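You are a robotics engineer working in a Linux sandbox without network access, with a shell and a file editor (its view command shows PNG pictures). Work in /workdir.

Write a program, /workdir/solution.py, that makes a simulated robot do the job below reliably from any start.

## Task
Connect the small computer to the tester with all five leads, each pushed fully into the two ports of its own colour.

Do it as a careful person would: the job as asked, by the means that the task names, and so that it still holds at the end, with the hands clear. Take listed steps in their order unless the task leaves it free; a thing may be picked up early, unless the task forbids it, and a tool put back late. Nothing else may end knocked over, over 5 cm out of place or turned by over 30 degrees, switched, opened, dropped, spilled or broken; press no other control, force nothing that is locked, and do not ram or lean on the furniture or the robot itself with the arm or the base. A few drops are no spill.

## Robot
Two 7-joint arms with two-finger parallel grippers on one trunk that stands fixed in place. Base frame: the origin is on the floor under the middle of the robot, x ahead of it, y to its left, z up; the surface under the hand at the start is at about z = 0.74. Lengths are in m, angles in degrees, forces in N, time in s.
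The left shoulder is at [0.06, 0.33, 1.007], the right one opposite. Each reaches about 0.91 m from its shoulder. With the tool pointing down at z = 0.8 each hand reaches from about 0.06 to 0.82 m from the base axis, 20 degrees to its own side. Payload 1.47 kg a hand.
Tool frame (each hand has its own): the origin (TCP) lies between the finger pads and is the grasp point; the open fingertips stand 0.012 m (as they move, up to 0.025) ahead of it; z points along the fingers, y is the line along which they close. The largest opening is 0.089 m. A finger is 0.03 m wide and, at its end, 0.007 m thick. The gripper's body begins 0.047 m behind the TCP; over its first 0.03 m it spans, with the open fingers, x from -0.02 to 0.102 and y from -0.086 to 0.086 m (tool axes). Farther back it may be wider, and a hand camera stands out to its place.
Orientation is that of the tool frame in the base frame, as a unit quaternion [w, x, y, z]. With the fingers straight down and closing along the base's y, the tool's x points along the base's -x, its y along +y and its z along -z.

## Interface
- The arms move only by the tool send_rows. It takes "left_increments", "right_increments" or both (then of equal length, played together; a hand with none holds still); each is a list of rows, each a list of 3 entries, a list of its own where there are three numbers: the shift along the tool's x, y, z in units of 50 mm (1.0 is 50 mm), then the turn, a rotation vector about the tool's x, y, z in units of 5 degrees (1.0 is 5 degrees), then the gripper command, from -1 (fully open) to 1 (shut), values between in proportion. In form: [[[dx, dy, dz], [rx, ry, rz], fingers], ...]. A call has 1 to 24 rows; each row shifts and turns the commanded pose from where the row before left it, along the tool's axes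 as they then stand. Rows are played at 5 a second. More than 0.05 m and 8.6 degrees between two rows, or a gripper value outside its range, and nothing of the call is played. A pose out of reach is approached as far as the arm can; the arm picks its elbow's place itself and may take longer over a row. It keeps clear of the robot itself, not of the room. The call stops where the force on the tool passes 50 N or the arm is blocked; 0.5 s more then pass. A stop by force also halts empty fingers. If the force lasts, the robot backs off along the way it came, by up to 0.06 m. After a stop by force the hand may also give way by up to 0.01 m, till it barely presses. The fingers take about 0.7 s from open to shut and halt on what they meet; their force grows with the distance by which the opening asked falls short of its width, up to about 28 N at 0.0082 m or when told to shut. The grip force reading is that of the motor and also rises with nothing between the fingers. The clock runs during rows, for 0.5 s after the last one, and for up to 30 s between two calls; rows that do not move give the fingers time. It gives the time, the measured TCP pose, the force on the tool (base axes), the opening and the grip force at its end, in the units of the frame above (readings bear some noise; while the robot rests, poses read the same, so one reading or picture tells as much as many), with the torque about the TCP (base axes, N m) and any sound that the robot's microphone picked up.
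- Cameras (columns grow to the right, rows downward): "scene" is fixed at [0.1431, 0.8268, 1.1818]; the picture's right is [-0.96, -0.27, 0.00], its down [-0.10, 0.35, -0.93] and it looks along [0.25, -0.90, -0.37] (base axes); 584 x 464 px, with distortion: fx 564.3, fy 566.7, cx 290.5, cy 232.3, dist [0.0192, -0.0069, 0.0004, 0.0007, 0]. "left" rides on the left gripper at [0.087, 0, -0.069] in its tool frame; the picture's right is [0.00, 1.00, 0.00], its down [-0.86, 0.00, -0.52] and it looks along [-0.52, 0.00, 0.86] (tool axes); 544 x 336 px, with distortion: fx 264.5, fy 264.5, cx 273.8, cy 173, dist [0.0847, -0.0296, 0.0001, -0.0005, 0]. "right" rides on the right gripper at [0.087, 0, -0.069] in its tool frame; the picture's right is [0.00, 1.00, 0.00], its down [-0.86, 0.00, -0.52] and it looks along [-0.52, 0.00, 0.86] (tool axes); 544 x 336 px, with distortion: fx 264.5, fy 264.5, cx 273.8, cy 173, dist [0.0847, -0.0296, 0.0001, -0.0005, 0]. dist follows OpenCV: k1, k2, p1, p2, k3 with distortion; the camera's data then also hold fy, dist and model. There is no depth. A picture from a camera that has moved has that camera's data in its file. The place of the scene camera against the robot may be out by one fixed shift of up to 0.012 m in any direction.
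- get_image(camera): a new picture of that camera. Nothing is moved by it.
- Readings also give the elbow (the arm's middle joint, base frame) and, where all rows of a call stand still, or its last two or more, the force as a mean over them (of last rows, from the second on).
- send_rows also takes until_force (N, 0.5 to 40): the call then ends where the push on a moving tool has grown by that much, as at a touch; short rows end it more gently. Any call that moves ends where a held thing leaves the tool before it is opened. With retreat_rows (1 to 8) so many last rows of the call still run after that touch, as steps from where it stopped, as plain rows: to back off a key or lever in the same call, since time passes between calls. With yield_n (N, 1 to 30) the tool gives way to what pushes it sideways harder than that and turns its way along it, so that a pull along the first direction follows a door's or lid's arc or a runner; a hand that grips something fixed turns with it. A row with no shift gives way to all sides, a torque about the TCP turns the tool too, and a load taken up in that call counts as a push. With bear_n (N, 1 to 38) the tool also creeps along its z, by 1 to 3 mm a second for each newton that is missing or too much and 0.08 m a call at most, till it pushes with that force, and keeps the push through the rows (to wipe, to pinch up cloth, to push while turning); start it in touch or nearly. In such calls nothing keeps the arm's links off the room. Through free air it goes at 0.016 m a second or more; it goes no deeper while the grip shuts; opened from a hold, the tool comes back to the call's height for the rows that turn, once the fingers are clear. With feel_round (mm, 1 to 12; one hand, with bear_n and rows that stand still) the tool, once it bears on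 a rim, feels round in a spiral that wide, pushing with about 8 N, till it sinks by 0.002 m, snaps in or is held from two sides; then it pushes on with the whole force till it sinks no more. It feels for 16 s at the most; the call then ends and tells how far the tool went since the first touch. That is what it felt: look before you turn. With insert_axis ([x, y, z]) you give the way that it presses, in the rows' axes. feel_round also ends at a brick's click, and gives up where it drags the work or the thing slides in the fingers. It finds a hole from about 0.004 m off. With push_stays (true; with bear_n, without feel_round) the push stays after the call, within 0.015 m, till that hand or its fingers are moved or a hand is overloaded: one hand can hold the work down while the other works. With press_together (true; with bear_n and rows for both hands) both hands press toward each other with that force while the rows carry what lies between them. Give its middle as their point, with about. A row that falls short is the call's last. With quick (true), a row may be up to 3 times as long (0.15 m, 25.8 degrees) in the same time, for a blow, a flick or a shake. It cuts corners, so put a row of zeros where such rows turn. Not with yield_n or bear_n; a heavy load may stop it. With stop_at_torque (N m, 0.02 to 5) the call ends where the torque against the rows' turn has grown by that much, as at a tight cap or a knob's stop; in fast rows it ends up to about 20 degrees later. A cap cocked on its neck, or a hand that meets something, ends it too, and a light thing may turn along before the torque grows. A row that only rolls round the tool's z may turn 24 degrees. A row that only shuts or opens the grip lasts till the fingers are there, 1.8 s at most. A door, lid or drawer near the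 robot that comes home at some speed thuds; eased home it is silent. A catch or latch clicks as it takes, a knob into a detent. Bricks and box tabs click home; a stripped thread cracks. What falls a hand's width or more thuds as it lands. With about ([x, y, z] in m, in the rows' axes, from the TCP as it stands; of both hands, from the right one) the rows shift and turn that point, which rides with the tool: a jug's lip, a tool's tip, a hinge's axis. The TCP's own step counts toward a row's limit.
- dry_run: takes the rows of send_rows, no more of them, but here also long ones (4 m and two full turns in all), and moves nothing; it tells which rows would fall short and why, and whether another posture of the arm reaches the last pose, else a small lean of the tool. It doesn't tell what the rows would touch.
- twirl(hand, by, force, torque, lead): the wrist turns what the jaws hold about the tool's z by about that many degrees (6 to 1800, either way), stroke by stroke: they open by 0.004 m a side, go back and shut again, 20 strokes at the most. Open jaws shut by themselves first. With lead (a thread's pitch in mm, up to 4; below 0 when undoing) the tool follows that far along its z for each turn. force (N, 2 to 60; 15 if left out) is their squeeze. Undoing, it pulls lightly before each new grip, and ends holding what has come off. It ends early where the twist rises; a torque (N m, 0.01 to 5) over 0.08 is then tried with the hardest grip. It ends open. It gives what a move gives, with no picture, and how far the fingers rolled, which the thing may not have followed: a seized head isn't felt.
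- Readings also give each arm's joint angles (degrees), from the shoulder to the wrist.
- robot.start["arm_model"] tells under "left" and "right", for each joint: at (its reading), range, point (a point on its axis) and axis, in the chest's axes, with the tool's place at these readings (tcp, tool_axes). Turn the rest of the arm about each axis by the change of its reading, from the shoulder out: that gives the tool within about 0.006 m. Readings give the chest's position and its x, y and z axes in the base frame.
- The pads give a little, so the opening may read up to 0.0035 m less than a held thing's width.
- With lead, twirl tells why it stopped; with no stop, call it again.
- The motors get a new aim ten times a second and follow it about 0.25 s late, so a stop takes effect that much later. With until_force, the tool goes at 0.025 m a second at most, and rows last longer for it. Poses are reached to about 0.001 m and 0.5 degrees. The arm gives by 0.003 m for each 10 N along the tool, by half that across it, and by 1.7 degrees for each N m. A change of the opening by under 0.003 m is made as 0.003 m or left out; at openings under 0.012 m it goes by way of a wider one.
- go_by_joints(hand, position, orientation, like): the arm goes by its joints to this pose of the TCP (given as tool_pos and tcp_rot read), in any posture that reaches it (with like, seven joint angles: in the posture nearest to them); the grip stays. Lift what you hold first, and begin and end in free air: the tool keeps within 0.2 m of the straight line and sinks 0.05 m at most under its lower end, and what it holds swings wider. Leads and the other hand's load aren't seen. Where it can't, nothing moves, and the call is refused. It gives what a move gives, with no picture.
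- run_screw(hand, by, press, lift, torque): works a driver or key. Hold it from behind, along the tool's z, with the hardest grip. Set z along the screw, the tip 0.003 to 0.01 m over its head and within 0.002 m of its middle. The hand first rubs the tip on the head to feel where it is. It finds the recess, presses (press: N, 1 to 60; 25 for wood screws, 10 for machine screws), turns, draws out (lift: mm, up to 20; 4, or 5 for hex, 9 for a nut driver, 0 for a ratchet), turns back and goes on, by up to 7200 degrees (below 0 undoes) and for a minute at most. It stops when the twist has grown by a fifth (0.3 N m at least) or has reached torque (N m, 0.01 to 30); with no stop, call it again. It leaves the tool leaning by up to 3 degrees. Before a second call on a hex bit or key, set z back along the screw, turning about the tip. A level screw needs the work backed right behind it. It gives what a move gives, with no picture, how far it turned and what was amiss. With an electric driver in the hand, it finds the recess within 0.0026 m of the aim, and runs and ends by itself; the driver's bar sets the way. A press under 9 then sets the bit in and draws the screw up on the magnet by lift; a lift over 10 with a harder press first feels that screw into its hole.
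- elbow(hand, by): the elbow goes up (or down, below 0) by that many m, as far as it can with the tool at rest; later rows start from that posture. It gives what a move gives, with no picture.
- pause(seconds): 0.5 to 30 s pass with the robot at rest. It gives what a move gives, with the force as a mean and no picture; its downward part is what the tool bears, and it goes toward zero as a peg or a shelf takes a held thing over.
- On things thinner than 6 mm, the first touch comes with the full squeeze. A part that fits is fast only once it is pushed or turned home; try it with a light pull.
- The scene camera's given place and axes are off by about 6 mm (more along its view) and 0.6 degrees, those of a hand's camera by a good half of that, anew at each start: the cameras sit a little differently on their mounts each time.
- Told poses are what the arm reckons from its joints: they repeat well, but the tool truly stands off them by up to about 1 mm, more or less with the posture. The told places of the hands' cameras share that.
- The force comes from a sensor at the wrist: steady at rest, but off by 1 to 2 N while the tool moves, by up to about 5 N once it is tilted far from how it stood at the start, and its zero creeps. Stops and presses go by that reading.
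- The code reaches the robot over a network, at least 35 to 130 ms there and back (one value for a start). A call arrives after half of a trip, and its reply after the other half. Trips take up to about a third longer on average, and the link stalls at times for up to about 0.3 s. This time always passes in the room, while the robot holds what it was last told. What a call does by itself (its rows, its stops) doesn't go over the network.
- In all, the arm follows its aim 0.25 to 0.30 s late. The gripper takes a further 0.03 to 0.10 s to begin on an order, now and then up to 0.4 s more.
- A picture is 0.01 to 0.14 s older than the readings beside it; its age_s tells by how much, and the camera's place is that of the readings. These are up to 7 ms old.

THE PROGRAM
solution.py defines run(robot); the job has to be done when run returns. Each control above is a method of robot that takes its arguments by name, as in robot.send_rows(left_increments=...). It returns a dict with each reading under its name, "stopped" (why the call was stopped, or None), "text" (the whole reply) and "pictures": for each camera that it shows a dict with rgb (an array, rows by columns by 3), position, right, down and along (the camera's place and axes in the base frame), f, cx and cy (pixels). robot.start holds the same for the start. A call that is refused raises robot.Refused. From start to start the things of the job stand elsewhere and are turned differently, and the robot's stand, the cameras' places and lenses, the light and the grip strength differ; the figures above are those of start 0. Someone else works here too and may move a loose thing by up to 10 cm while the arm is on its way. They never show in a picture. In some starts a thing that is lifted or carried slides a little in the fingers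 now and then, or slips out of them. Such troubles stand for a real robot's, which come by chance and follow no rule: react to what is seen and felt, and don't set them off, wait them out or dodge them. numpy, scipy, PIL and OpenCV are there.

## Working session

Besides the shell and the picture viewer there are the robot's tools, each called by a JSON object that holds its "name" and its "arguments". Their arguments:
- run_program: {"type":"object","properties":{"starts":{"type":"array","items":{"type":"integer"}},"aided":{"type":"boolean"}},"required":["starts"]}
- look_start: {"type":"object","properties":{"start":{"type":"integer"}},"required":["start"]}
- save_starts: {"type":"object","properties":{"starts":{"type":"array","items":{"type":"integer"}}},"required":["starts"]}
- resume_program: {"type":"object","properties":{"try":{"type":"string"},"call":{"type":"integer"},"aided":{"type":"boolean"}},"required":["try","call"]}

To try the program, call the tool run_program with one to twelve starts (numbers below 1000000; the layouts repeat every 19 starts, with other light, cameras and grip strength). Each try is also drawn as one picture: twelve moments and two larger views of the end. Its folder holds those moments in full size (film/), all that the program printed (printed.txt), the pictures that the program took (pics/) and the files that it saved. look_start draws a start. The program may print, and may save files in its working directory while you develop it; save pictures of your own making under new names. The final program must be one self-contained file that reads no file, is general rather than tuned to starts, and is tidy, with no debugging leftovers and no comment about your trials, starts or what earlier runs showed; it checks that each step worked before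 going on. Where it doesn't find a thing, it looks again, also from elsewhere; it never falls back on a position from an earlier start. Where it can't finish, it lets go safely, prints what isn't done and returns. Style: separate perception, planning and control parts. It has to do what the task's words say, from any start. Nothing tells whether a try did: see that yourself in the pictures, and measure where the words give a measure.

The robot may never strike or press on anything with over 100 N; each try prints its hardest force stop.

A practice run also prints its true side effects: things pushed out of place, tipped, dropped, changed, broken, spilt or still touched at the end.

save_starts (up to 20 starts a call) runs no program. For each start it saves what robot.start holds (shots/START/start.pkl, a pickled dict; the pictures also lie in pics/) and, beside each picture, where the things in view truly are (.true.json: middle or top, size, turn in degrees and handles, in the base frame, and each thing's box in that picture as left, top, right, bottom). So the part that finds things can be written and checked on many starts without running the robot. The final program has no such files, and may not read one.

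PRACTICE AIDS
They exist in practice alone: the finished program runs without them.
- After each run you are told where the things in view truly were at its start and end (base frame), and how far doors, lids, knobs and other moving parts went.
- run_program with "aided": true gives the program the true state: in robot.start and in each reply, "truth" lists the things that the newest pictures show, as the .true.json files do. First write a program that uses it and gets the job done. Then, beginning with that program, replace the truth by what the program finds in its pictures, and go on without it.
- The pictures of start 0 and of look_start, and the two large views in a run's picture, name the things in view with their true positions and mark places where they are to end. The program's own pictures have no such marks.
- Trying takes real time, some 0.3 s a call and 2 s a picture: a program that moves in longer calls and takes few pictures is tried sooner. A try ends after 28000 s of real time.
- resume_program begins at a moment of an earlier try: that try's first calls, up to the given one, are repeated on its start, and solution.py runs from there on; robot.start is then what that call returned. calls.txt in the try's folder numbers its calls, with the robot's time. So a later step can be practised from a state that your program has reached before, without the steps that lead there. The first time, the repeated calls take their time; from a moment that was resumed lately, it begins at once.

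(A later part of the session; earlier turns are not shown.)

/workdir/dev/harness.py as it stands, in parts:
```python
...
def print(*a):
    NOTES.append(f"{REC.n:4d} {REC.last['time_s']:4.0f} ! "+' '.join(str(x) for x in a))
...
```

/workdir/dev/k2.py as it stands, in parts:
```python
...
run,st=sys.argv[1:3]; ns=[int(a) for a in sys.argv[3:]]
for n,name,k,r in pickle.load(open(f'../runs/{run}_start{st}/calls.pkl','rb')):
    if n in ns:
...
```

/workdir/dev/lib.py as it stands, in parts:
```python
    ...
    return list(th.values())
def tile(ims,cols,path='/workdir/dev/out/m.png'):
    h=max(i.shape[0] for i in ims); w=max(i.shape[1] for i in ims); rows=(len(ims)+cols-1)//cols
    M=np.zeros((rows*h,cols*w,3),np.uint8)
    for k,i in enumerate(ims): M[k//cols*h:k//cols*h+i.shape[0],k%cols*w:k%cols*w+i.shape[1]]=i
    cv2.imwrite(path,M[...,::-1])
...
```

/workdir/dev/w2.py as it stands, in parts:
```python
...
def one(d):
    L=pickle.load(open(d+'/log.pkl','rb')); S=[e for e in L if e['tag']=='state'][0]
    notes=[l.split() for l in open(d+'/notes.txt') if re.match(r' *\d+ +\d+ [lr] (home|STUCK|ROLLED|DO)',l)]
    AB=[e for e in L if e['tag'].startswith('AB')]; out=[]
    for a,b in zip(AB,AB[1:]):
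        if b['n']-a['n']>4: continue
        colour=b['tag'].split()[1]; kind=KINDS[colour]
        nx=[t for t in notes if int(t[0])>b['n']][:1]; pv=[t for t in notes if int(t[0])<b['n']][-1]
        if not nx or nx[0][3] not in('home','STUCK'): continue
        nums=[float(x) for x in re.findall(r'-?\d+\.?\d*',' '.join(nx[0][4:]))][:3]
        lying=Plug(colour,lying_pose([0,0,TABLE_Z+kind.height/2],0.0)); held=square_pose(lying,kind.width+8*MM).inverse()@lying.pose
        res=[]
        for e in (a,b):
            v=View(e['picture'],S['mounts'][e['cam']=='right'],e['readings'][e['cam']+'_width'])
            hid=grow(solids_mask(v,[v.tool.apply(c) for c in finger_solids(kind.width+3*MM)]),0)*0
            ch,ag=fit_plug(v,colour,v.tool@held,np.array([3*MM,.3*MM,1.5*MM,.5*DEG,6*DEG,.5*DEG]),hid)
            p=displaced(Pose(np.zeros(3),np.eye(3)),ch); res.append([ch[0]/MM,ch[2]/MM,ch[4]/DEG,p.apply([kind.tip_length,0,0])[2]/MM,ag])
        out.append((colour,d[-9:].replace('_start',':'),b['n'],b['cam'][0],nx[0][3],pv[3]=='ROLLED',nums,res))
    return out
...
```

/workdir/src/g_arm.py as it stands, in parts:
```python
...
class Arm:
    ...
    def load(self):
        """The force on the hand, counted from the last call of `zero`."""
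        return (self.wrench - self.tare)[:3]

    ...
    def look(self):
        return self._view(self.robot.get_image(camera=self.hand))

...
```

View /workdir/runs/029_start118/film.png

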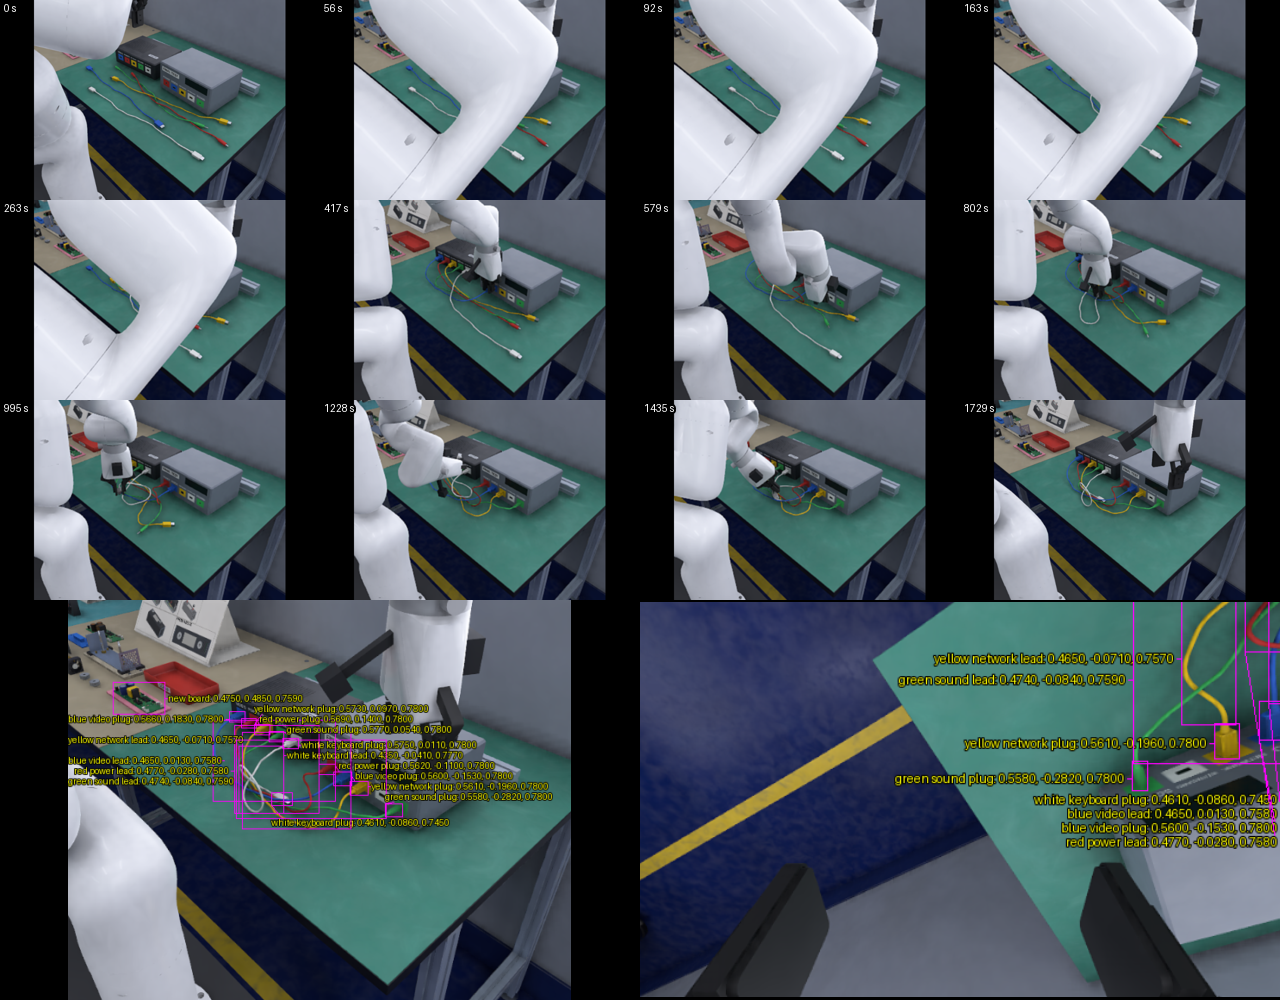

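```bash
cd /workdir/dev; cat > v4.py <<'E'
import sys,glob,json,cv2,numpy as np,os
# v4.py RUN start cols scale n0 n1 [step] : pictures of a clean run
run,st,cols,sc,n0,n1=sys.argv[1],sys.argv[2],int(sys.argv[3]),float(sys.argv[4]),int(sys.argv[5]),int(sys.argv[6]); step=int(sys.argv[7]) if len(sys.argv)>7 else 1
d=f'../runs/{run}_start{st}'
gets=[l.split() for l in open(d+'/calls.txt') if 'get_image' in l]
fs=sorted([f for f in glob.glob(d+'/pics/*.png') if not os.path.basename(f).startswith('000')],key=lambda f:int(os.path.basename(f).split('_')[0]))
print(len(gets),len(fs)); ims=[]
for g,f in zip(gets,fs):
    if n0<=int(g[0])<=n1:
        j=json.load(open(f[:-4]+'.json')); im=cv2.imread(f)[::-1,::-1]; im=cv2.resize(im,None,fx=sc,fy=sc,interpolation=cv2.INTER_AREA)
        cv2.putText(im,f"{g[0]} {float(g[1]):.0f}s {os.path.basename(f)[:5]} z{j['position'][2]:.2f}",(3,im.shape[0]-4),0,.45,(0,255,255),1); ims.append(im)
ims=ims[::step]
h,w=ims[0].shape[:2]; rows=(len(ims)+cols-1)//cols; M=np.zeros((rows*h,cols*w,3),np.uint8)
for k,i in enumerate(ims): M[k//cols*h:k//cols*h+h,k%cols*w:k%cols*w+w]=i
cv2.imwrite('out/m.png',M); print(len(ims))
E
python v4.py 029 118 6 0.62 380 620
```

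```text
222 222
46
```

View /workdir/dev/out/m.png

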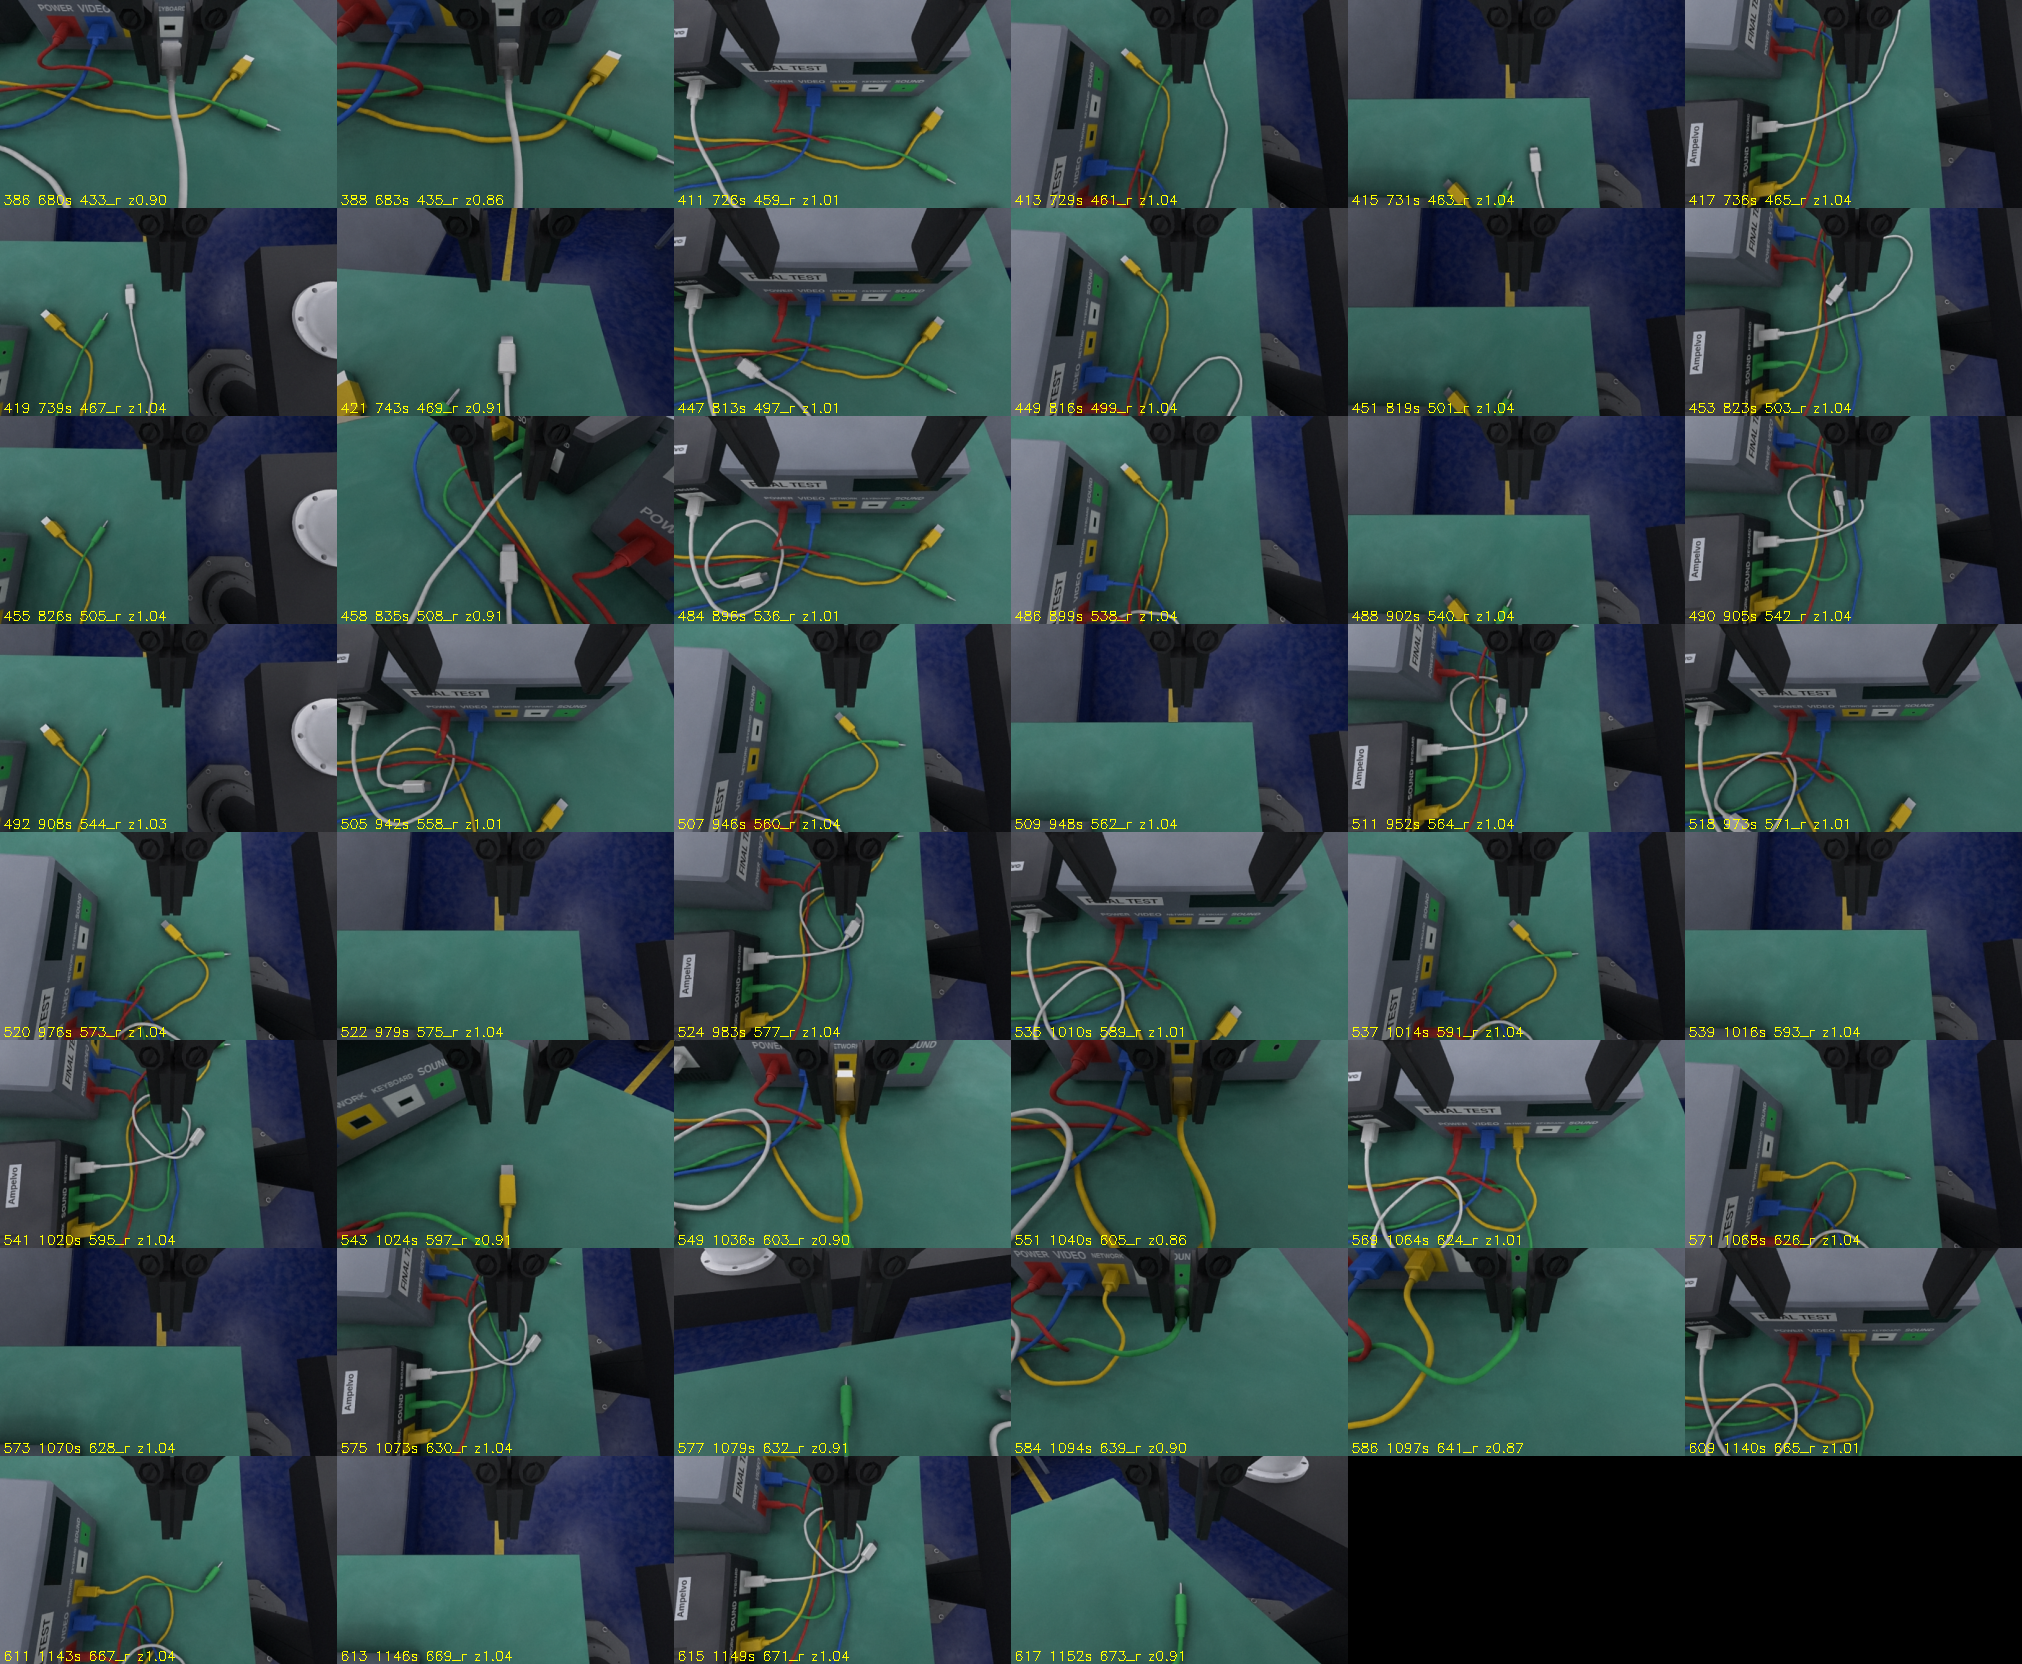

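```bash
cd /workdir/dev; sed -n '372,447p' ../runs/029_start118/calls.txt | awk '{printf "%s:%s%s ", $1,$2,($4=="get_image"?"*":"")}'; echo; cat > v5.py <<'E'
import sys,glob,json,cv2,numpy as np,os
# v5.py RUN cols scale crop(x0,y0,x1,y1 or -) start:call ... : pictures of a clean run
run,cols,sc,crop=sys.argv[1],int(sys.argv[2]),float(sys.argv[3]),sys.argv[4]; ims=[]
for a in sys.argv[5:]:
    st,n=a.split(':'); d=f'../runs/{run}_start{st}'
    gets=[l.split() for l in open(d+'/calls.txt') if 'get_image' in l]
    fs=sorted([f for f in glob.glob(d+'/pics/*.png') if not os.path.basename(f).startswith('000')],key=lambda f:int(os.path.basename(f).split('_')[0]))
    g,f=[(g,f) for g,f in zip(gets,fs) if int(g[0])>=int(n)][0]
    j=json.load(open(f[:-4]+'.json')); im=cv2.imread(f)[::-1,::-1]
    if crop!='-': x0,y0,x1,y1=map(int,crop.split(',')); im=im[y0:y1,x0:x1]
    im=cv2.resize((255*(im/255)**.75).astype(np.uint8),None,fx=sc,fy=sc,interpolation=cv2.INTER_CUBIC)
    cv2.putText(im,f"{st} {g[0]} {os.path.basename(f)[:5]} z{j['position'][2]:.3f}",(3,im.shape[0]-4),0,.5,(0,255,255),1); ims.append(im); print(a,j['position'],j['along'])
h,w=ims[0].shape[:2]; rows=(len(ims)+cols-1)//cols; M=np.zeros((rows*h,cols*w,3),np.uint8)
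for k,i in enumerate(ims): M[k//cols*h:k//cols*h+h,k%cols*w:k%cols*w+w]=i
cv2.imwrite('out/m.png',M)
E
python v4.py 029 117 6 0.5 1 410 >/dev/null; python - <<'E'
import glob,json,os
for st in (117,118,125):
    d=f'/workdir/runs/029_start{st}'
    gets=[l.split() for l in open(d+'/calls.txt') if 'get_image' in l]
    fs=sorted([f for f in glob.glob(d+'/pics/*.json') if not os.path.basename(f).startswith('000')],key=lambda f:int(os.path.basename(f).split('_')[0]))
    print(st,[(int(g[0]),os.path.basename(f).split('_')[1][0],round(json.load(open(f))['position'][1],2)) for g,f in zip(gets,fs) if json.load(open(f))['position'][2]<0.88])
E
```

```text
372:652.8 373:653.8 374:657.6 375:658.6 376:659.7 377:660.7 378:661.5 379:662.5 380:663.6 381:664.4 382:666.0 383:669.0 384:672.0 385:679.9 386:680.0* 387:683.2 388:683.3* 389:684.6 390:686.8 391:687.9 392:688.9 393:689.9 394:690.9 395:692.0 396:693.0 397:694.0 398:695.0 399:696.1 400:697.3 401:698.3 402:699.6 403:701.0 404:703.2 405:710.9 406:713.5 407:714.6 408:721.2 409:722.4 410:725.6 411:725.7* 412:729.0 413:729.0* 414:731.3 415:731.4* 416:735.5 417:735.6* 418:738.5 419:738.6* 420:742.8 421:742.9* 422:744.2 423:745.4 424:747.5 425:748.5 426:760.5 427:766.6 428:769.5 429:773.9 430:777.3 431:778.3 432:780.6 433:781.6 434:782.6 435:786.5 436:787.5 437:788.5 438:789.7 439:791.4 440:794.4 441:797.3 442:802.4 443:803.5 444:809.9 445:811.1 446:813.0 447:813.0* 
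117 [(39, 'l', -0.01), (84, 'l', 0.03), (118, 'l', 0.16), (154, 'l', 0.11), (204, 'l', 0.07), (247, 'r', -0.22), (279, 'r', -0.14), (316, 'r', -0.18), (351, 'r', -0.31), (384, 'r', -0.27)]
118 [(68, 'l', 0.0), (102, 'l', 0.04), (140, 'l', 0.13), (176, 'l', 0.09), (210, 'l', 0.17), (248, 'r', -0.15), (313, 'r', -0.1), (388, 'r', -0.23), (551, 'r', -0.19), (586, 'r', -0.28), (625, 'r', -0.28)]
125 [(41, 'l', -0.03), (75, 'l', 0.02), (110, 'l', 0.06), (143, 'l', 0.1), (195, 'l', 0.15), (236, 'r', -0.14), (270, 'r', -0.18), (303, 'r', -0.23), (353, 'r', -0.27), (494, 'r', -0.31)]
```

```bash
cd /workdir/dev; python v5.py 029 5 2.5 190,0,350,170 117:384 118:68 118:388 125:353 125:41 117:382 118:66 118:386 125:351 117:316 >/dev/null; cp out/m.png out/m1.png; python v4.py 029 125 6 0.62 335 620
```

```text
205 205
69
```

View /workdir/dev/out/m1.png

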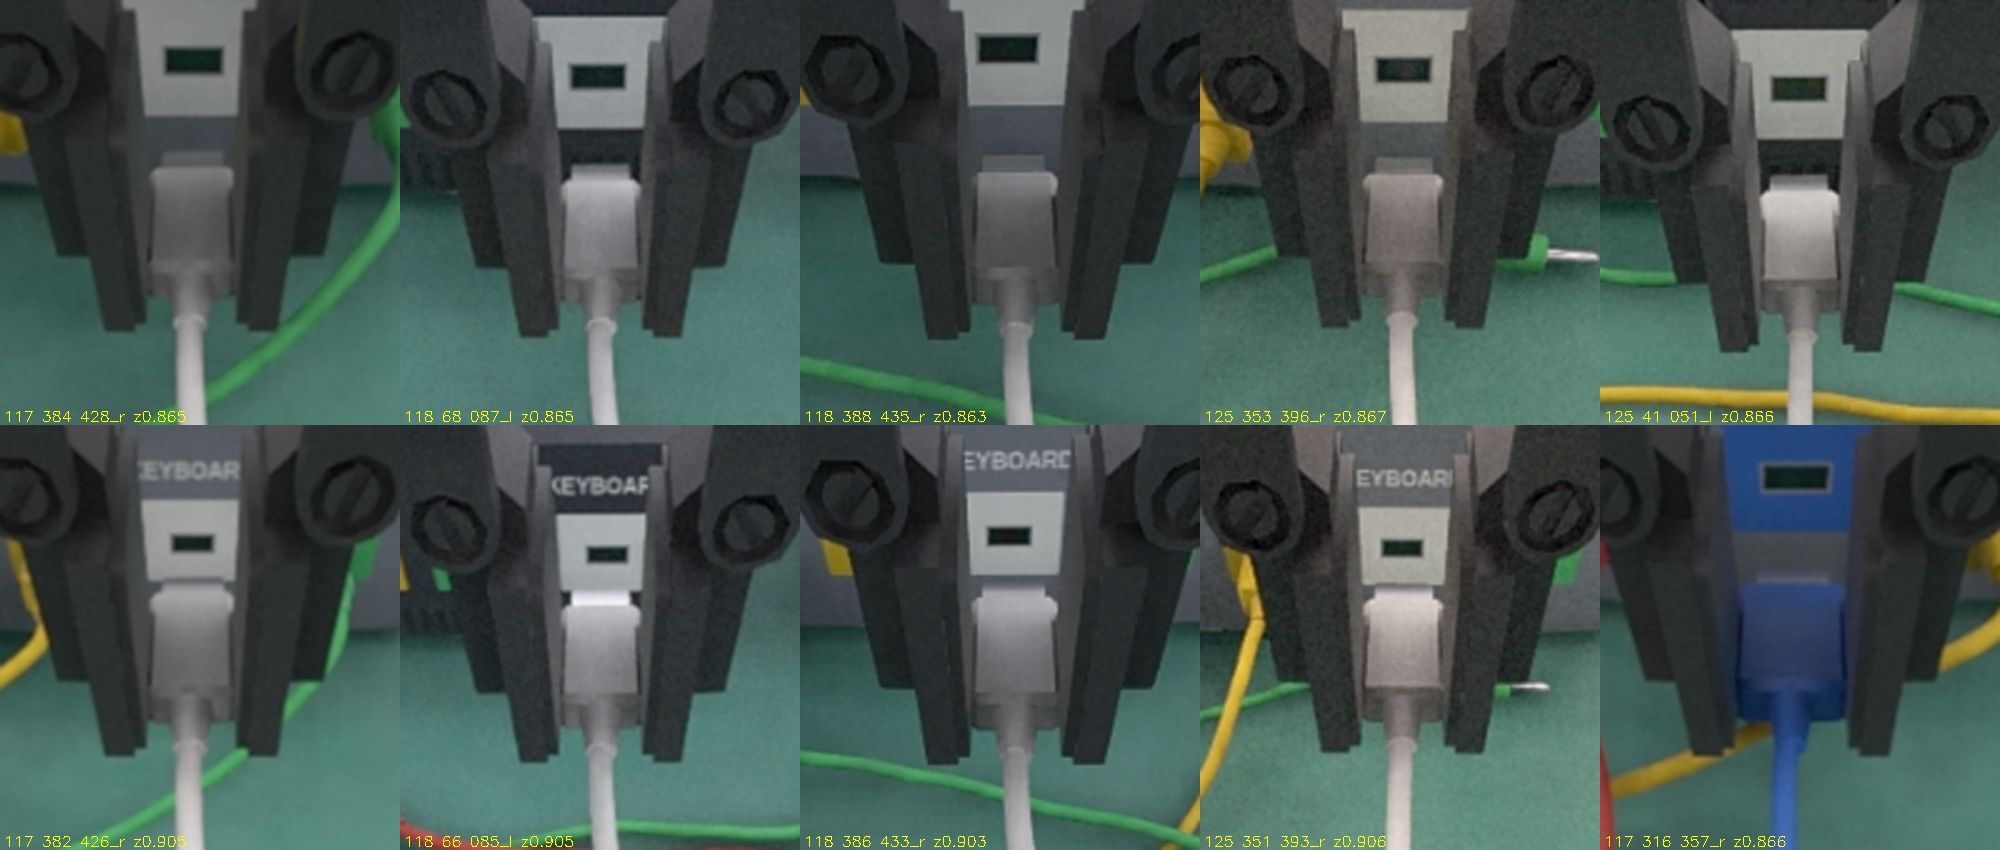

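View /workdir/dev/out/m.png

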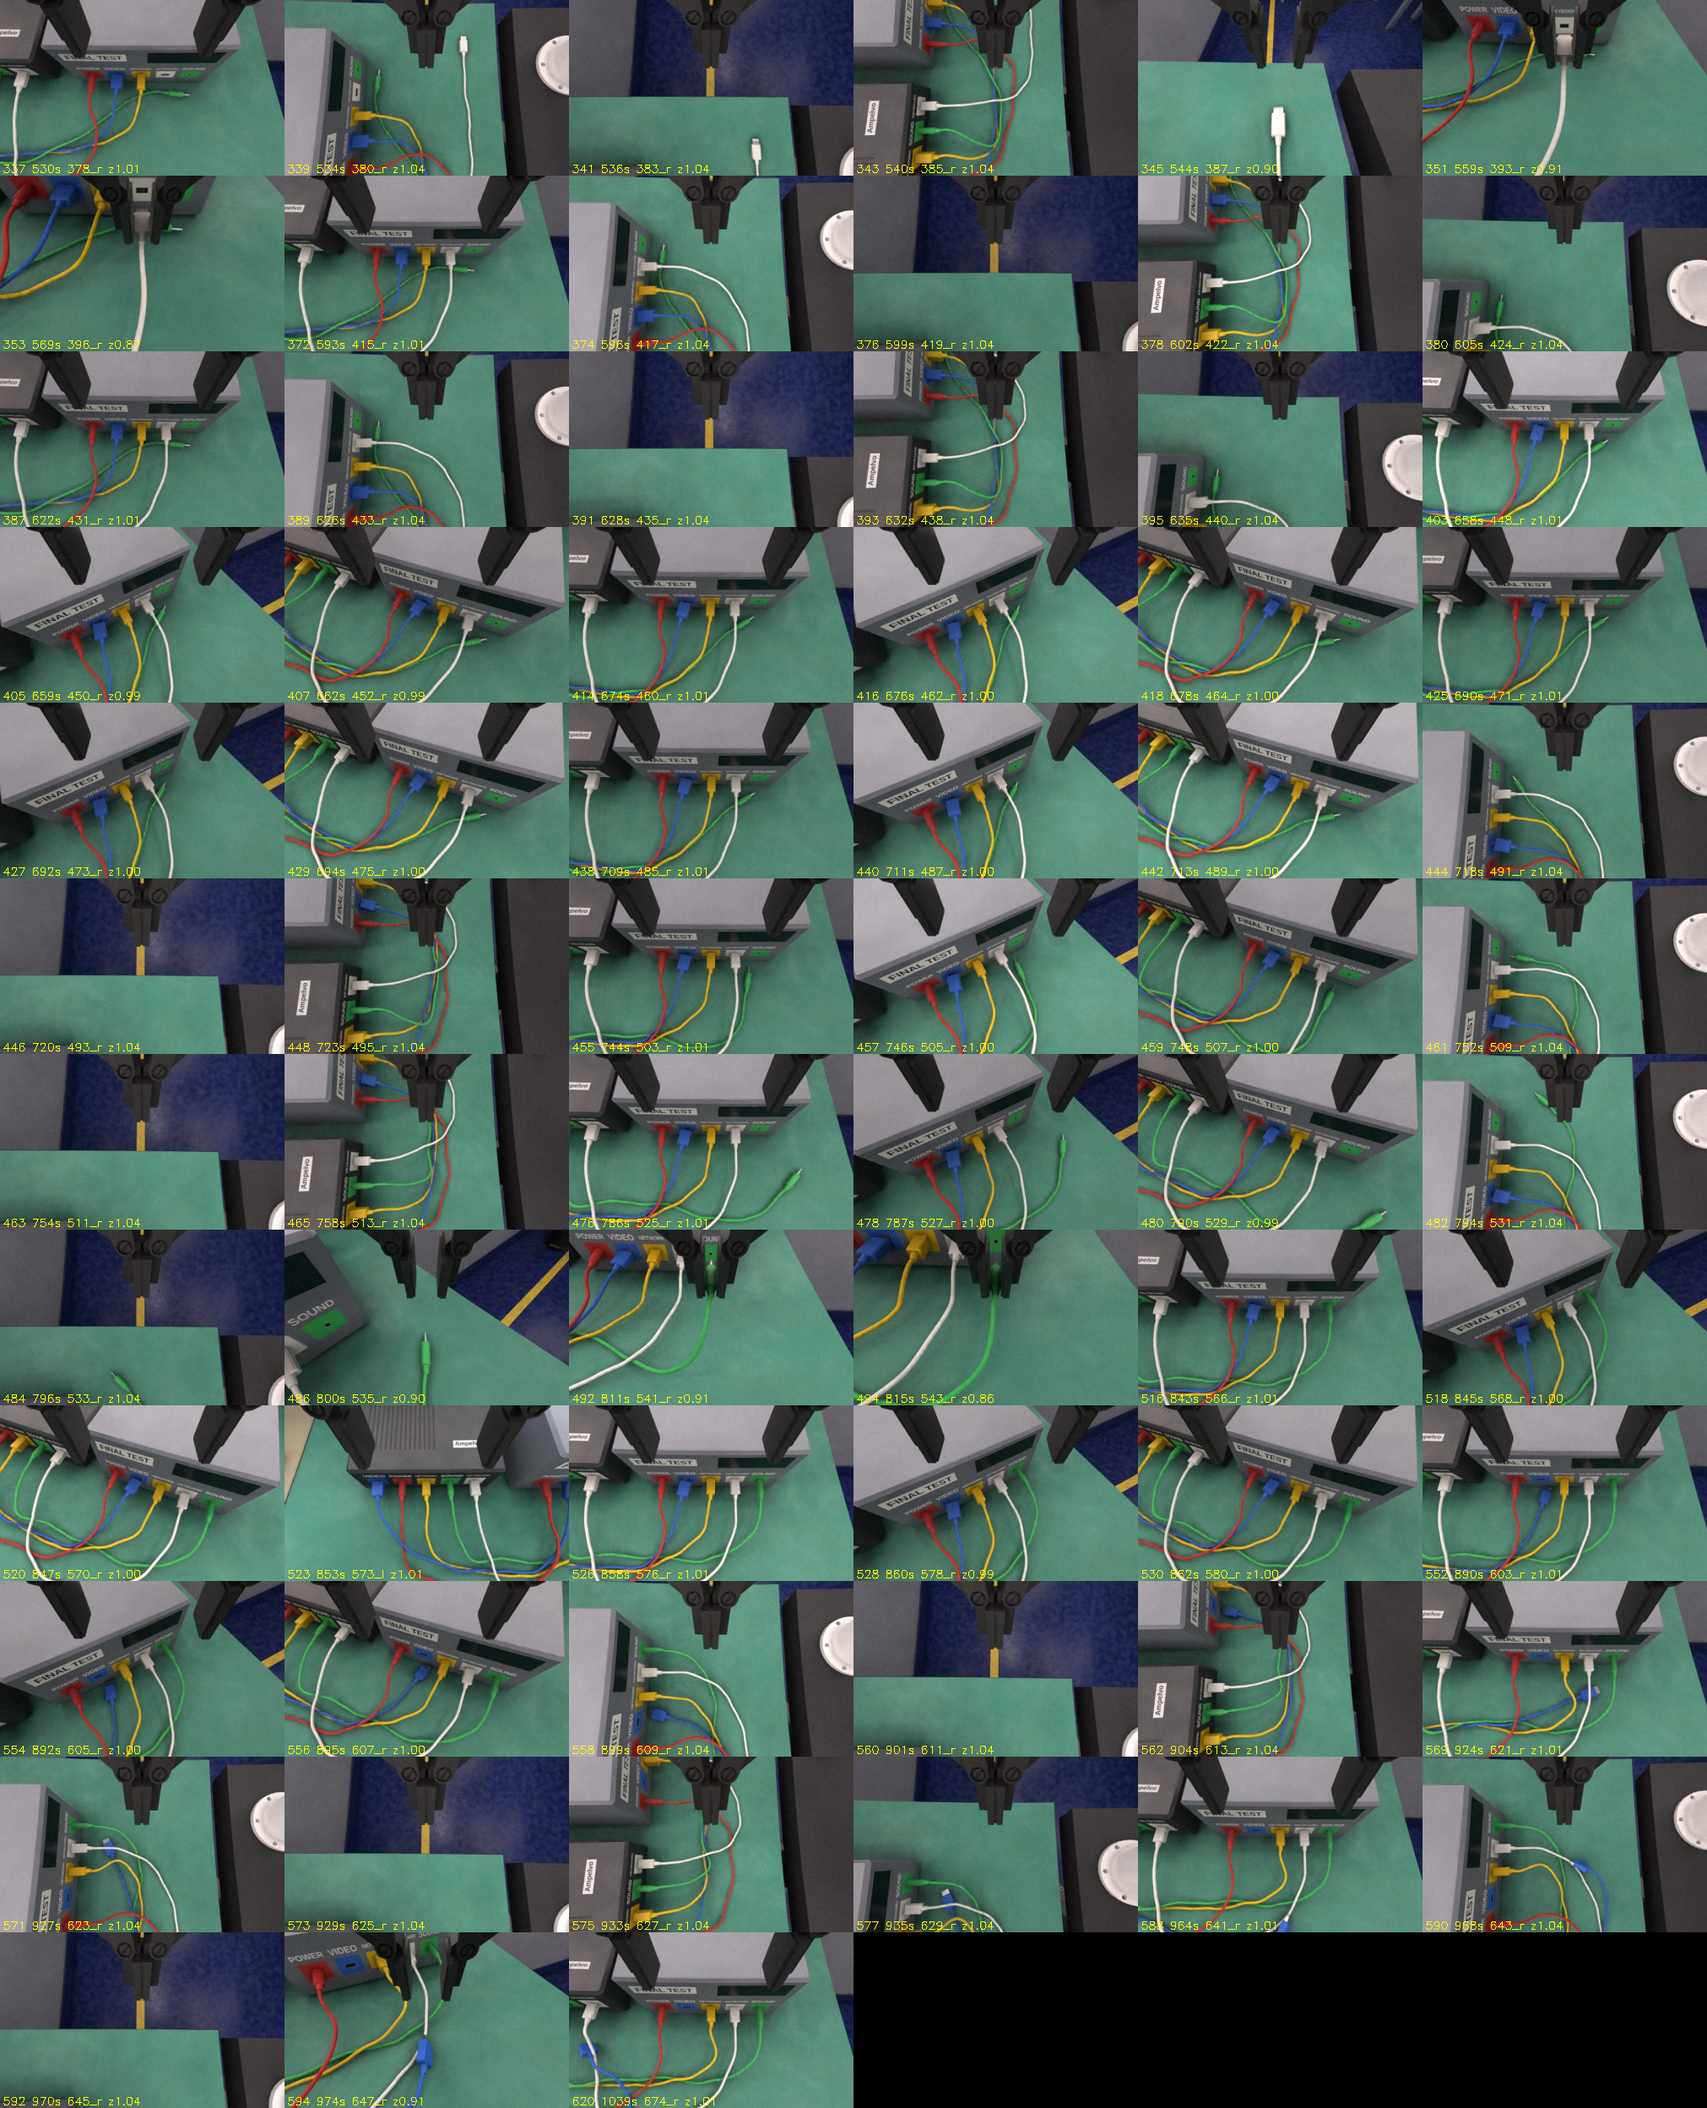

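```bash
cd /workdir; grep -h -c "ROLLED" runs/02[4-8]_*/notes.txt | paste -sd+ | bc; grep "other hand" runs/02[1-8]_*/notes.txt | cut -c1-150; for f in runs/02[5-8]_*/notes.txt; do grep -H -E "ROLLED|felt|turned" $f | sed 's#runs/##; s#/notes.txt##' | cut -c1-100; done | head -120; sed -n '421,447p' runs/029_start118/calls.txt | awk '{printf "%s:%.1f ", $1,$2-p; p=$2}'
```

```text
025_start45: 708 1236 l ROLLED green 2.8
025_start45: 734 1287 l ROLLED green 2.8
025_start45: 774 1356 l ROLLED green 3.2
025_start45:1090 1973 l ROLLED green 3.2
025_start52: 249  427 r ROLLED yellow 13.1
025_start52: 258  454 r felt 12.0 [ 0.01  0.29 -0.09]
025_start52: 261  460 r felt 8.0 [ 0.4  -0.15 -0.48]
025_start52: 269  473 r turned 90 tip 8.0 -> 14.4
025_start74: 386  657 r ROLLED yellow 13.2
028_start57: 250  434 r ROLLED yellow 13.5
028_start57: 258  456 r felt 12.0 [0.7  0.95 0.43]
028_start57: 261  463 r felt 8.1 [0.32 0.27 1.13]
028_start57: 269  475 r turned 90 tip 8.1 -> 14.3
028_start67: 464  735 r ROLLED yellow 14.4
028_start67: 472  756 r felt 8.8 [-0.93 -2.57 -0.08]
028_start67: 475  762 r felt 11.6 [-0.08 -0.22  0.18]
028_start67: 481  768 r turned 0 tip 11.6 -> 14.4
028_start67: 640 1030 r ROLLED yellow 13.2
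028_start67: 649 1054 r felt 12.4 [ 0.23 -0.94 -0.1 ]
028_start67: 652 1060 r felt 8.0 [-0.28 -0.41 -0.24]
028_start67: 660 1072 r turned 90 tip 8.0 -> 14.4
028_start93: 407  697 r ROLLED yellow 13.3
028_start93: 417  725 r felt 11.8 [-0.35 -1.99  0.31]
028_start93: 420  731 r felt 8.1 [ 0.06 -0.37  0.25]
028_start93: 428  743 r turned 90 tip 8.1 -> 14.4
421:742.9 422:1.3 423:1.2 424:2.1 425:1.0 426:12.0 427:6.1 428:2.9 429:4.4 430:3.4 431:1.0 432:2.3 433:1.0 434:1.0 435:3.9 436:1.0 437:1.0 438:1.2 439:1.7 440:3.0 441:2.9 442:5.1 443:1.1 444:6.4 445:1.2 446:1.9 447:0.0 bash: bc: command not found
```

```bash
cd /workdir; for f in runs/0*/notes.txt; do grep -H -E -A4 "ROLLED (white|blue)" $f | grep -E "ROLLED|felt|turned| ! " | sed 's#runs/##; s#/notes.txt##' | cut -c1-120; done | tail -60; grep -h -E "ROLLED" runs/02*/notes.txt | awk '{print $5}' | sort | uniq -c; for f in runs/02[1-8]*/notes.txt; do grep -H -E "STUCK|HANGS|PRESS" $f | sed 's#runs/##; s#/notes.txt##' | cut -c1-100; done | tail -70
```

```text
021_start32: 253  408 r ROLLED blue 21.6
021_start32- 262  433 r felt 4.7 [-0.99 -2.96 -0.43] [ 0.12 -3.81 -1.79] [6.2, 20.4, 19.7, 98.6, 12.8, 76.2, -39.1]
021_start32- 265  440 r felt 14.0 [ 0.09 -0.84  0.15] [ 0.06 -2.47 -0.29] [-3.6, 22.7, 31.0, 98.3, 8.7, 75.1, -126.2]
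021_start32- 271  446 r turned 0 tip 14.0 -> 20.0
021_start32: 317  525 r ROLLED blue 20.0
021_start32- 326  549 r felt 4.4 [ 0.1  -0.16 -0.07] [-0.07 -0.33  0.07] [-10.9, 24.2, 40.1, 98.6, 5.0, 75.0, -33.1]
021_start32- 329  555 r felt 14.0 [-0.01 -0.55 -0.33] [ 0.22 -2.76  0.1 ] [-23.1, 30.1, 56.2, 99.1, -4.0, 74.4, -116.2]
021_start32- 335  561 r turned 0 tip 14.0 -> 20.0
021_start36: 226  364 l ROLLED blue 19.9
021_start36- 235  389 l felt 4.7 [-0.17  0.09 -0.04] [-1.2   0.09 -0.06] [58.6, 38.4, -55.5, 86.0, 44.1, 94.0, -62.8]
021_start36- 238  395 l felt 14.1 [ 0.03 -0.19  0.23] [ 0.07 -1.22  0.12] [51.0, 32.8, -42.8, 87.1, 36.9, 89.2, -148.7]
021_start36- 244  400 l turned -0 tip 14.1 -> 19.9
      3 blue
      4 green
     13 yellow
021_start24:  70  111 l STUCK [-3.  -0.2  1.4] [-22.   1.   2.]
021_start25: 129  215 l STUCK [-5.2  0.6  1.1] [-22.   1.   2.]
021_start25: 143  230 l STUCK [-1.1 -0.9  0.8] [-20.  -0.   1.]
021_start32: 291  477 r STUCK [-7.9  0.8  0.1] [-23.  -1.   2.]
021_start32: 439  717 r STUCK [-6.7  0.2  2.3] [-22.  -0.   1.]
021_start32: 459  738 r STUCK [ 6.4 -0.2  8.6] [-23.   0.   4.]
021_start32: 578  949 r STUCK [-5.8  0.2 -2.1] [-21.  -1.   2.]
021_start35: 325  485 r STUCK [-5.2 -0.3 -0.4] [-22.  -2.   2.]
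021_start36: 206  328 l STUCK [-7.1 -0.7  0.3] [-21.   2.   3.]
024_start44: 373  583 r STUCK [-10.    0.7  -2.9] [-23.  -0.   3.]
024_start44: 397  608 r STUCK [ 2.8  1.  -3. ] [-25.   0.   4.]
024_start44: 520  803 r STUCK [-2.8 -0.4 -0.5] [-22.  -1.   2.]
024_start44: 523  807 r HANGS
024_start44: 533  819 r PRESS green 6.500000000000003
024_start44: 563  862 r PRESS green 7.0000000000000036
024_start51: 355  582 r STUCK [ 1.2  0.2 -0. ] [-22.  -1.   3.]
024_start51: 461  801 r STUCK [7.6 3.8 0.2] [-18.   1.   3.]
024_start51: 599 1041 r STUCK [-5.7  0.9 -1.2] [-22.  -1.   0.]
024_start55: 559  923 r STUCK [-5.9  0.1  1.8] [-22.  -1.   2.]
025_start40: 199  327 l STUCK [-2.2 -1.2  2.2] [-19.  -1.   0.]
025_start40: 226  361 l PRESS yellow 1.9999999999999991
025_start40: 243  380 l STUCK [-0.7  0.  -0.6] [-23.   0.   3.]
025_start40: 502  809 r STUCK [-8.2  0.5 -5.1] [-19.  -1.  -0.]
025_start40: 526  832 r STUCK [ 3.9  2.2 -6. ] [-22.   0.   2.]
025_start45: 176  307 l PRESS yellow 1.9999999999999991
025_start45: 193  326 l STUCK [ 0.1 -0.2  0.7] [-23.   1.   3.]
025_start45: 851 1512 l PRESS white 3.0
025_start45: 874 1537 l STUCK [ 7.4 -4.4  1.4] [-19.  -2.   0.]
025_start61: 183  310 l STUCK [-5.2 -0.4 -0.9] [-23.   2.   2.]
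025_start63: 672  947 l PRESS yellow 2.4999999999999996
025_start63: 693  970 l STUCK [ 0.3 -0.3  0. ] [-23.   2.   1.]
025_start63: 696  975 l HANGS
025_start63: 716 1008 l PRESS yellow 1.9999999999999991
025_start63: 735 1028 l STUCK [-0.6  0.   0.3] [-23.   0.   0.]
025_start63: 738 1032 l HANGS
028_start57: 376  662 r STUCK [-3.5 -0.2 -0.7] [-24.  -0.  11.]
028_start64: 189  339 l PRESS yellow 1.9999999999999991
028_start64: 206  358 l STUCK [-0.9 -0.2 -0. ] [-23.   1.   1.]
028_start67: 297  499 r STUCK [-2.8  0.4  0.4] [-22.  -1.   1.]
028_start67: 387  624 r STUCK [-5.1  0.5  2.7] [-22.  -1.   3.]
028_start67: 409  646 r STUCK [4.1 0.3 0.7] [-22.  -1.   3.]
028_start67: 502  800 r STUCK [-6.6  0.1 -2.8] [-22.  -1.   2.]
028_start67: 531  830 r STUCK [ 9.2  0.2 -4.2] [-23.  -1.   2.]
028_start67: 601  980 l PRESS white 1.4999999999999987
028_start67: 620 1001 l STUCK [ 2.4 -1.4  1. ] [-24.   1.   3.]
028_start67: 676 1116 r STUCK [-3.1  0.6  1.1] [-22.  -1.   1.]
```

```bash
cd /workdir/dev; sed -n '335,386p' ../runs/029_start118/calls.txt | awk '{printf "%s:%.1f%s ", $1,$2-p,($4=="get_image"?"*":""); p=$2}'; echo; python v5.py 029 3 1 - 118:335 118:341 118:343 118:345 118:421 118:458; ls -t *.py | head -20; cat x7.py | head -60
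```

```text
335:564.9 336:0.1* 337:3.3 338:0.1* 339:2.6 340:0.1* 341:3.3 342:0.0* 343:4.6 344:1.6 345:2.2 346:4.0 347:6.8 348:1.4 349:3.7 350:2.3 351:0.1* 352:3.3 353:0.1* 354:2.6 355:0.1* 356:3.6 357:0.1* 358:3.0 359:0.1* 360:3.1 361:0.1* 362:1.3 363:1.3 364:2.0 365:1.0 366:11.8 367:7.3 368:3.0 369:3.4 370:1.0 371:2.2 372:1.3 373:1.0 374:3.8 375:1.0 376:1.1 377:1.0 378:0.8 379:1.0 380:1.1 381:0.8 382:1.6 383:3.0 384:3.0 385:7.9 386:0.1* 
118:335 [0.4703, -0.1918, 1.0073] [0.3274, -0.0157, -0.9448]
118:341 [0.4449, 0.0167, 1.0376] [0.0017, -0.159, -0.9873]
118:343 [0.4702, -0.192, 1.0054] [0.3239, -0.0123, -0.946]
118:345 [0.4702, -0.192, 1.0054] [0.3239, -0.0123, -0.946]
118:421 [0.394, -0.315, 0.9052] [0.05, -0.5688, -0.821]
118:458 [0.4471, -0.1062, 0.9052] [0.3148, 0.4805, -0.8185]
v5.py
v4.py
x7.py
harness.py
g4.py
t9.py
r2.py
r1.py
g3.py
g2.py
k2.py
g1.py
ed.py
x6.py
w2.py
t8.py
w1.py
t7.py
x5.py
x4.py

def run(robot):
    left, right = Arm(robot, "left"), Arm(robot, "right")
    w=type('W',(),dict(arm=right))
    left.park()
    a=right; a.unwind(); a.set_opening(0.)
    R=tool_axes(-68*DEG,0,38*DEG); x,y,z,q=Rotation.from_matrix(R).as_quat()
    a._read(robot.go_by_joints(hand='right',position=[.42,-.12,.98],orientation=[q,x,y,z],like=[-100,-20,130,160,0,-30,-65])); a.aim=a.pose; note(w,a.joints)
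    L=Pose(np.array([.44,-.11,.775]),R)
    a.move(L.advanced(z=-.07)); a.lower(L); a.travel((Pose(np.array([.362,-.14,.772]),R),.06),until_force=8); note(w,a.joints,a.aim.p)
    a.rise(); note(w,'risen',a.joints,a.aim.p,a.aim.R[:,2])
    a.unwind(); note(w,'unwound',a.joints,a.aim.p,a.aim.R[:,2])
    # reach of the meeting, both ways, at the extremes
    for arm,helper in ((right,left),(left,right)):
        for x,y in ((.7,arm.side*.2),(.4,-arm.side*.2),(.7,-arm.side*.2),(.4,arm.side*.2)):
            P=[Panel(np.array([x,y,.78,0]),COLOURS,.1)]*2; m=meeting_pose(P,'yellow',arm.side).shifted(UP*.02)
            lying=Plug('yellow',lying_pose([0,0,TABLE_Z+.0065],0)); held=square_pose(lying,.0145).inverse()@lying.pose
            try:
                if arm.is_wound_up: arm.unwind()
                arm.fly(Pose(m.p,tool_axes(m.heading,GRASP_TILT))); arm.move(m); plug=m@held; helper.opening=.025
                helper.fly(tip_pose(plug,helper.side*90*DEG).advanced(z=-.04)); j=helper.joints
                helper.move(tip_pose(plug,helper.side*90*DEG)); helper.move(tip_pose(plug,0)); note(w,arm.hand,m.p,'ok',j,helper.joints)
            except Setback as e: note(w,arm.hand,m.p,e,helper.text[-200:])
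            helper.travel((helper.aim.advanced(z=-.05),.1)); helper.park(); arm.travel((Pose(m.p,tool_axes(m.heading,GRASP_TILT)),.2))
        arm.park()
    print("end")
```

```bash
cd /workdir/dev; python v5.py 029 3 1.2 - 118:353 118:359 118:361 118:421 118:458 118:386 >/dev/null; cat mkstate.py | head -30; cat out/state.py | head -c 600
```

```text
from lib import *
# mkstate.py RUN start:call[:hand[:colour]] ... -> out/state.py with resume states keyed by tool positions
run=sys.argv[1]; out=[]
for a in sys.argv[2:]:
    st,n,h,c=(a.split(':')+['',''])[:4]; n=int(n); d=f'../runs/{run}_start{st}'
    s=[e for e in pickle.load(open(d+'/log.pkl','rb')) if e['tag']=='state'][0]
    r=[x for x in pickle.load(open(d+'/calls.pkl','rb')) if x[0]<=n][-1][3]
    seated={'l':set(),'r':set()}; cur={}
    for line in open(d+'/notes.txt'):
        w=line.split()
        if len(w)>3 and w[0].isdigit() and int(w[0])<=n:
            if w[3] in('DO','PRESS'): cur[w[2]]=w[4]
            if w[3]=='home': seated[w[2]].add(cur[w[2]])
    out.append(dict(key=list(r['left_tool_pos'])+list(r['right_tool_pos']),name=a,hand=h,colour=c,mounts=[m.tolist() for m in s['mounts']],
        panels=[(p.tolist(),cs,hh,sorted(seated[k])) for (p,cs,hh),k in zip(s['panels'],'lr')]))
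open('out/state.py','w').write(f'''
STATES={out!r}
def restore(robot):
    key=np.r_[robot.start['left_tool_pos'],robot.start['right_tool_pos']]
    S=min(STATES,key=lambda s:np.linalg.norm(key-s['key']))
    robot.start=dict(robot.start); robot.start['pictures']={{h:robot.get_image(camera=h)['pictures'][h] for h in SIDE}}
    arms=[Arm(robot,h) for h in SIDE]
    for a,m in zip(arms,S['mounts']): a.mount=np.array(m); a.opening=a.width
    panels=[Panel(np.array(p),cs,h,set(se)) for p,cs,h,se in S['panels']]
    robot.log.append(dict(tag="state", panels=[(p.place.copy(), p.colours, p.height) for p in panels], mounts=[a.mount for a in arms]))
    ws=[Worker(arms[0],arms[1],panels[0],panels),Worker(arms[1],arms[0],panels[1],panels)]
    return S,ws
''')

STATES=[{'key': [0.3795, 0.4197, 1.0015, 0.4289, -0.3417, 0.8416], 'name': '12:363:r:yellow', 'hand': 'r', 'colour': 'yellow', 'mounts': [[-0.0008327533473398803, 0.002546852673319922, 0.004543045379278788, 0.002925740317712378, 0.005738028328803278, -0.005353821280980012], [-0.0007687367036499278, -0.001675436976449925, -0.0017278832483200296, 0.000876160600386303, 0.002208025367021562, -0.0013909354762232816]], 'panels': [([0.5767292440851897, -0.041016323901226906, 0.78, 0.06905166656236068], ('white', 'green', 'yellow', 'red', 'blue'), 0.08, ['blue', 'green', 'red', 'white', 'yellow']), (
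```

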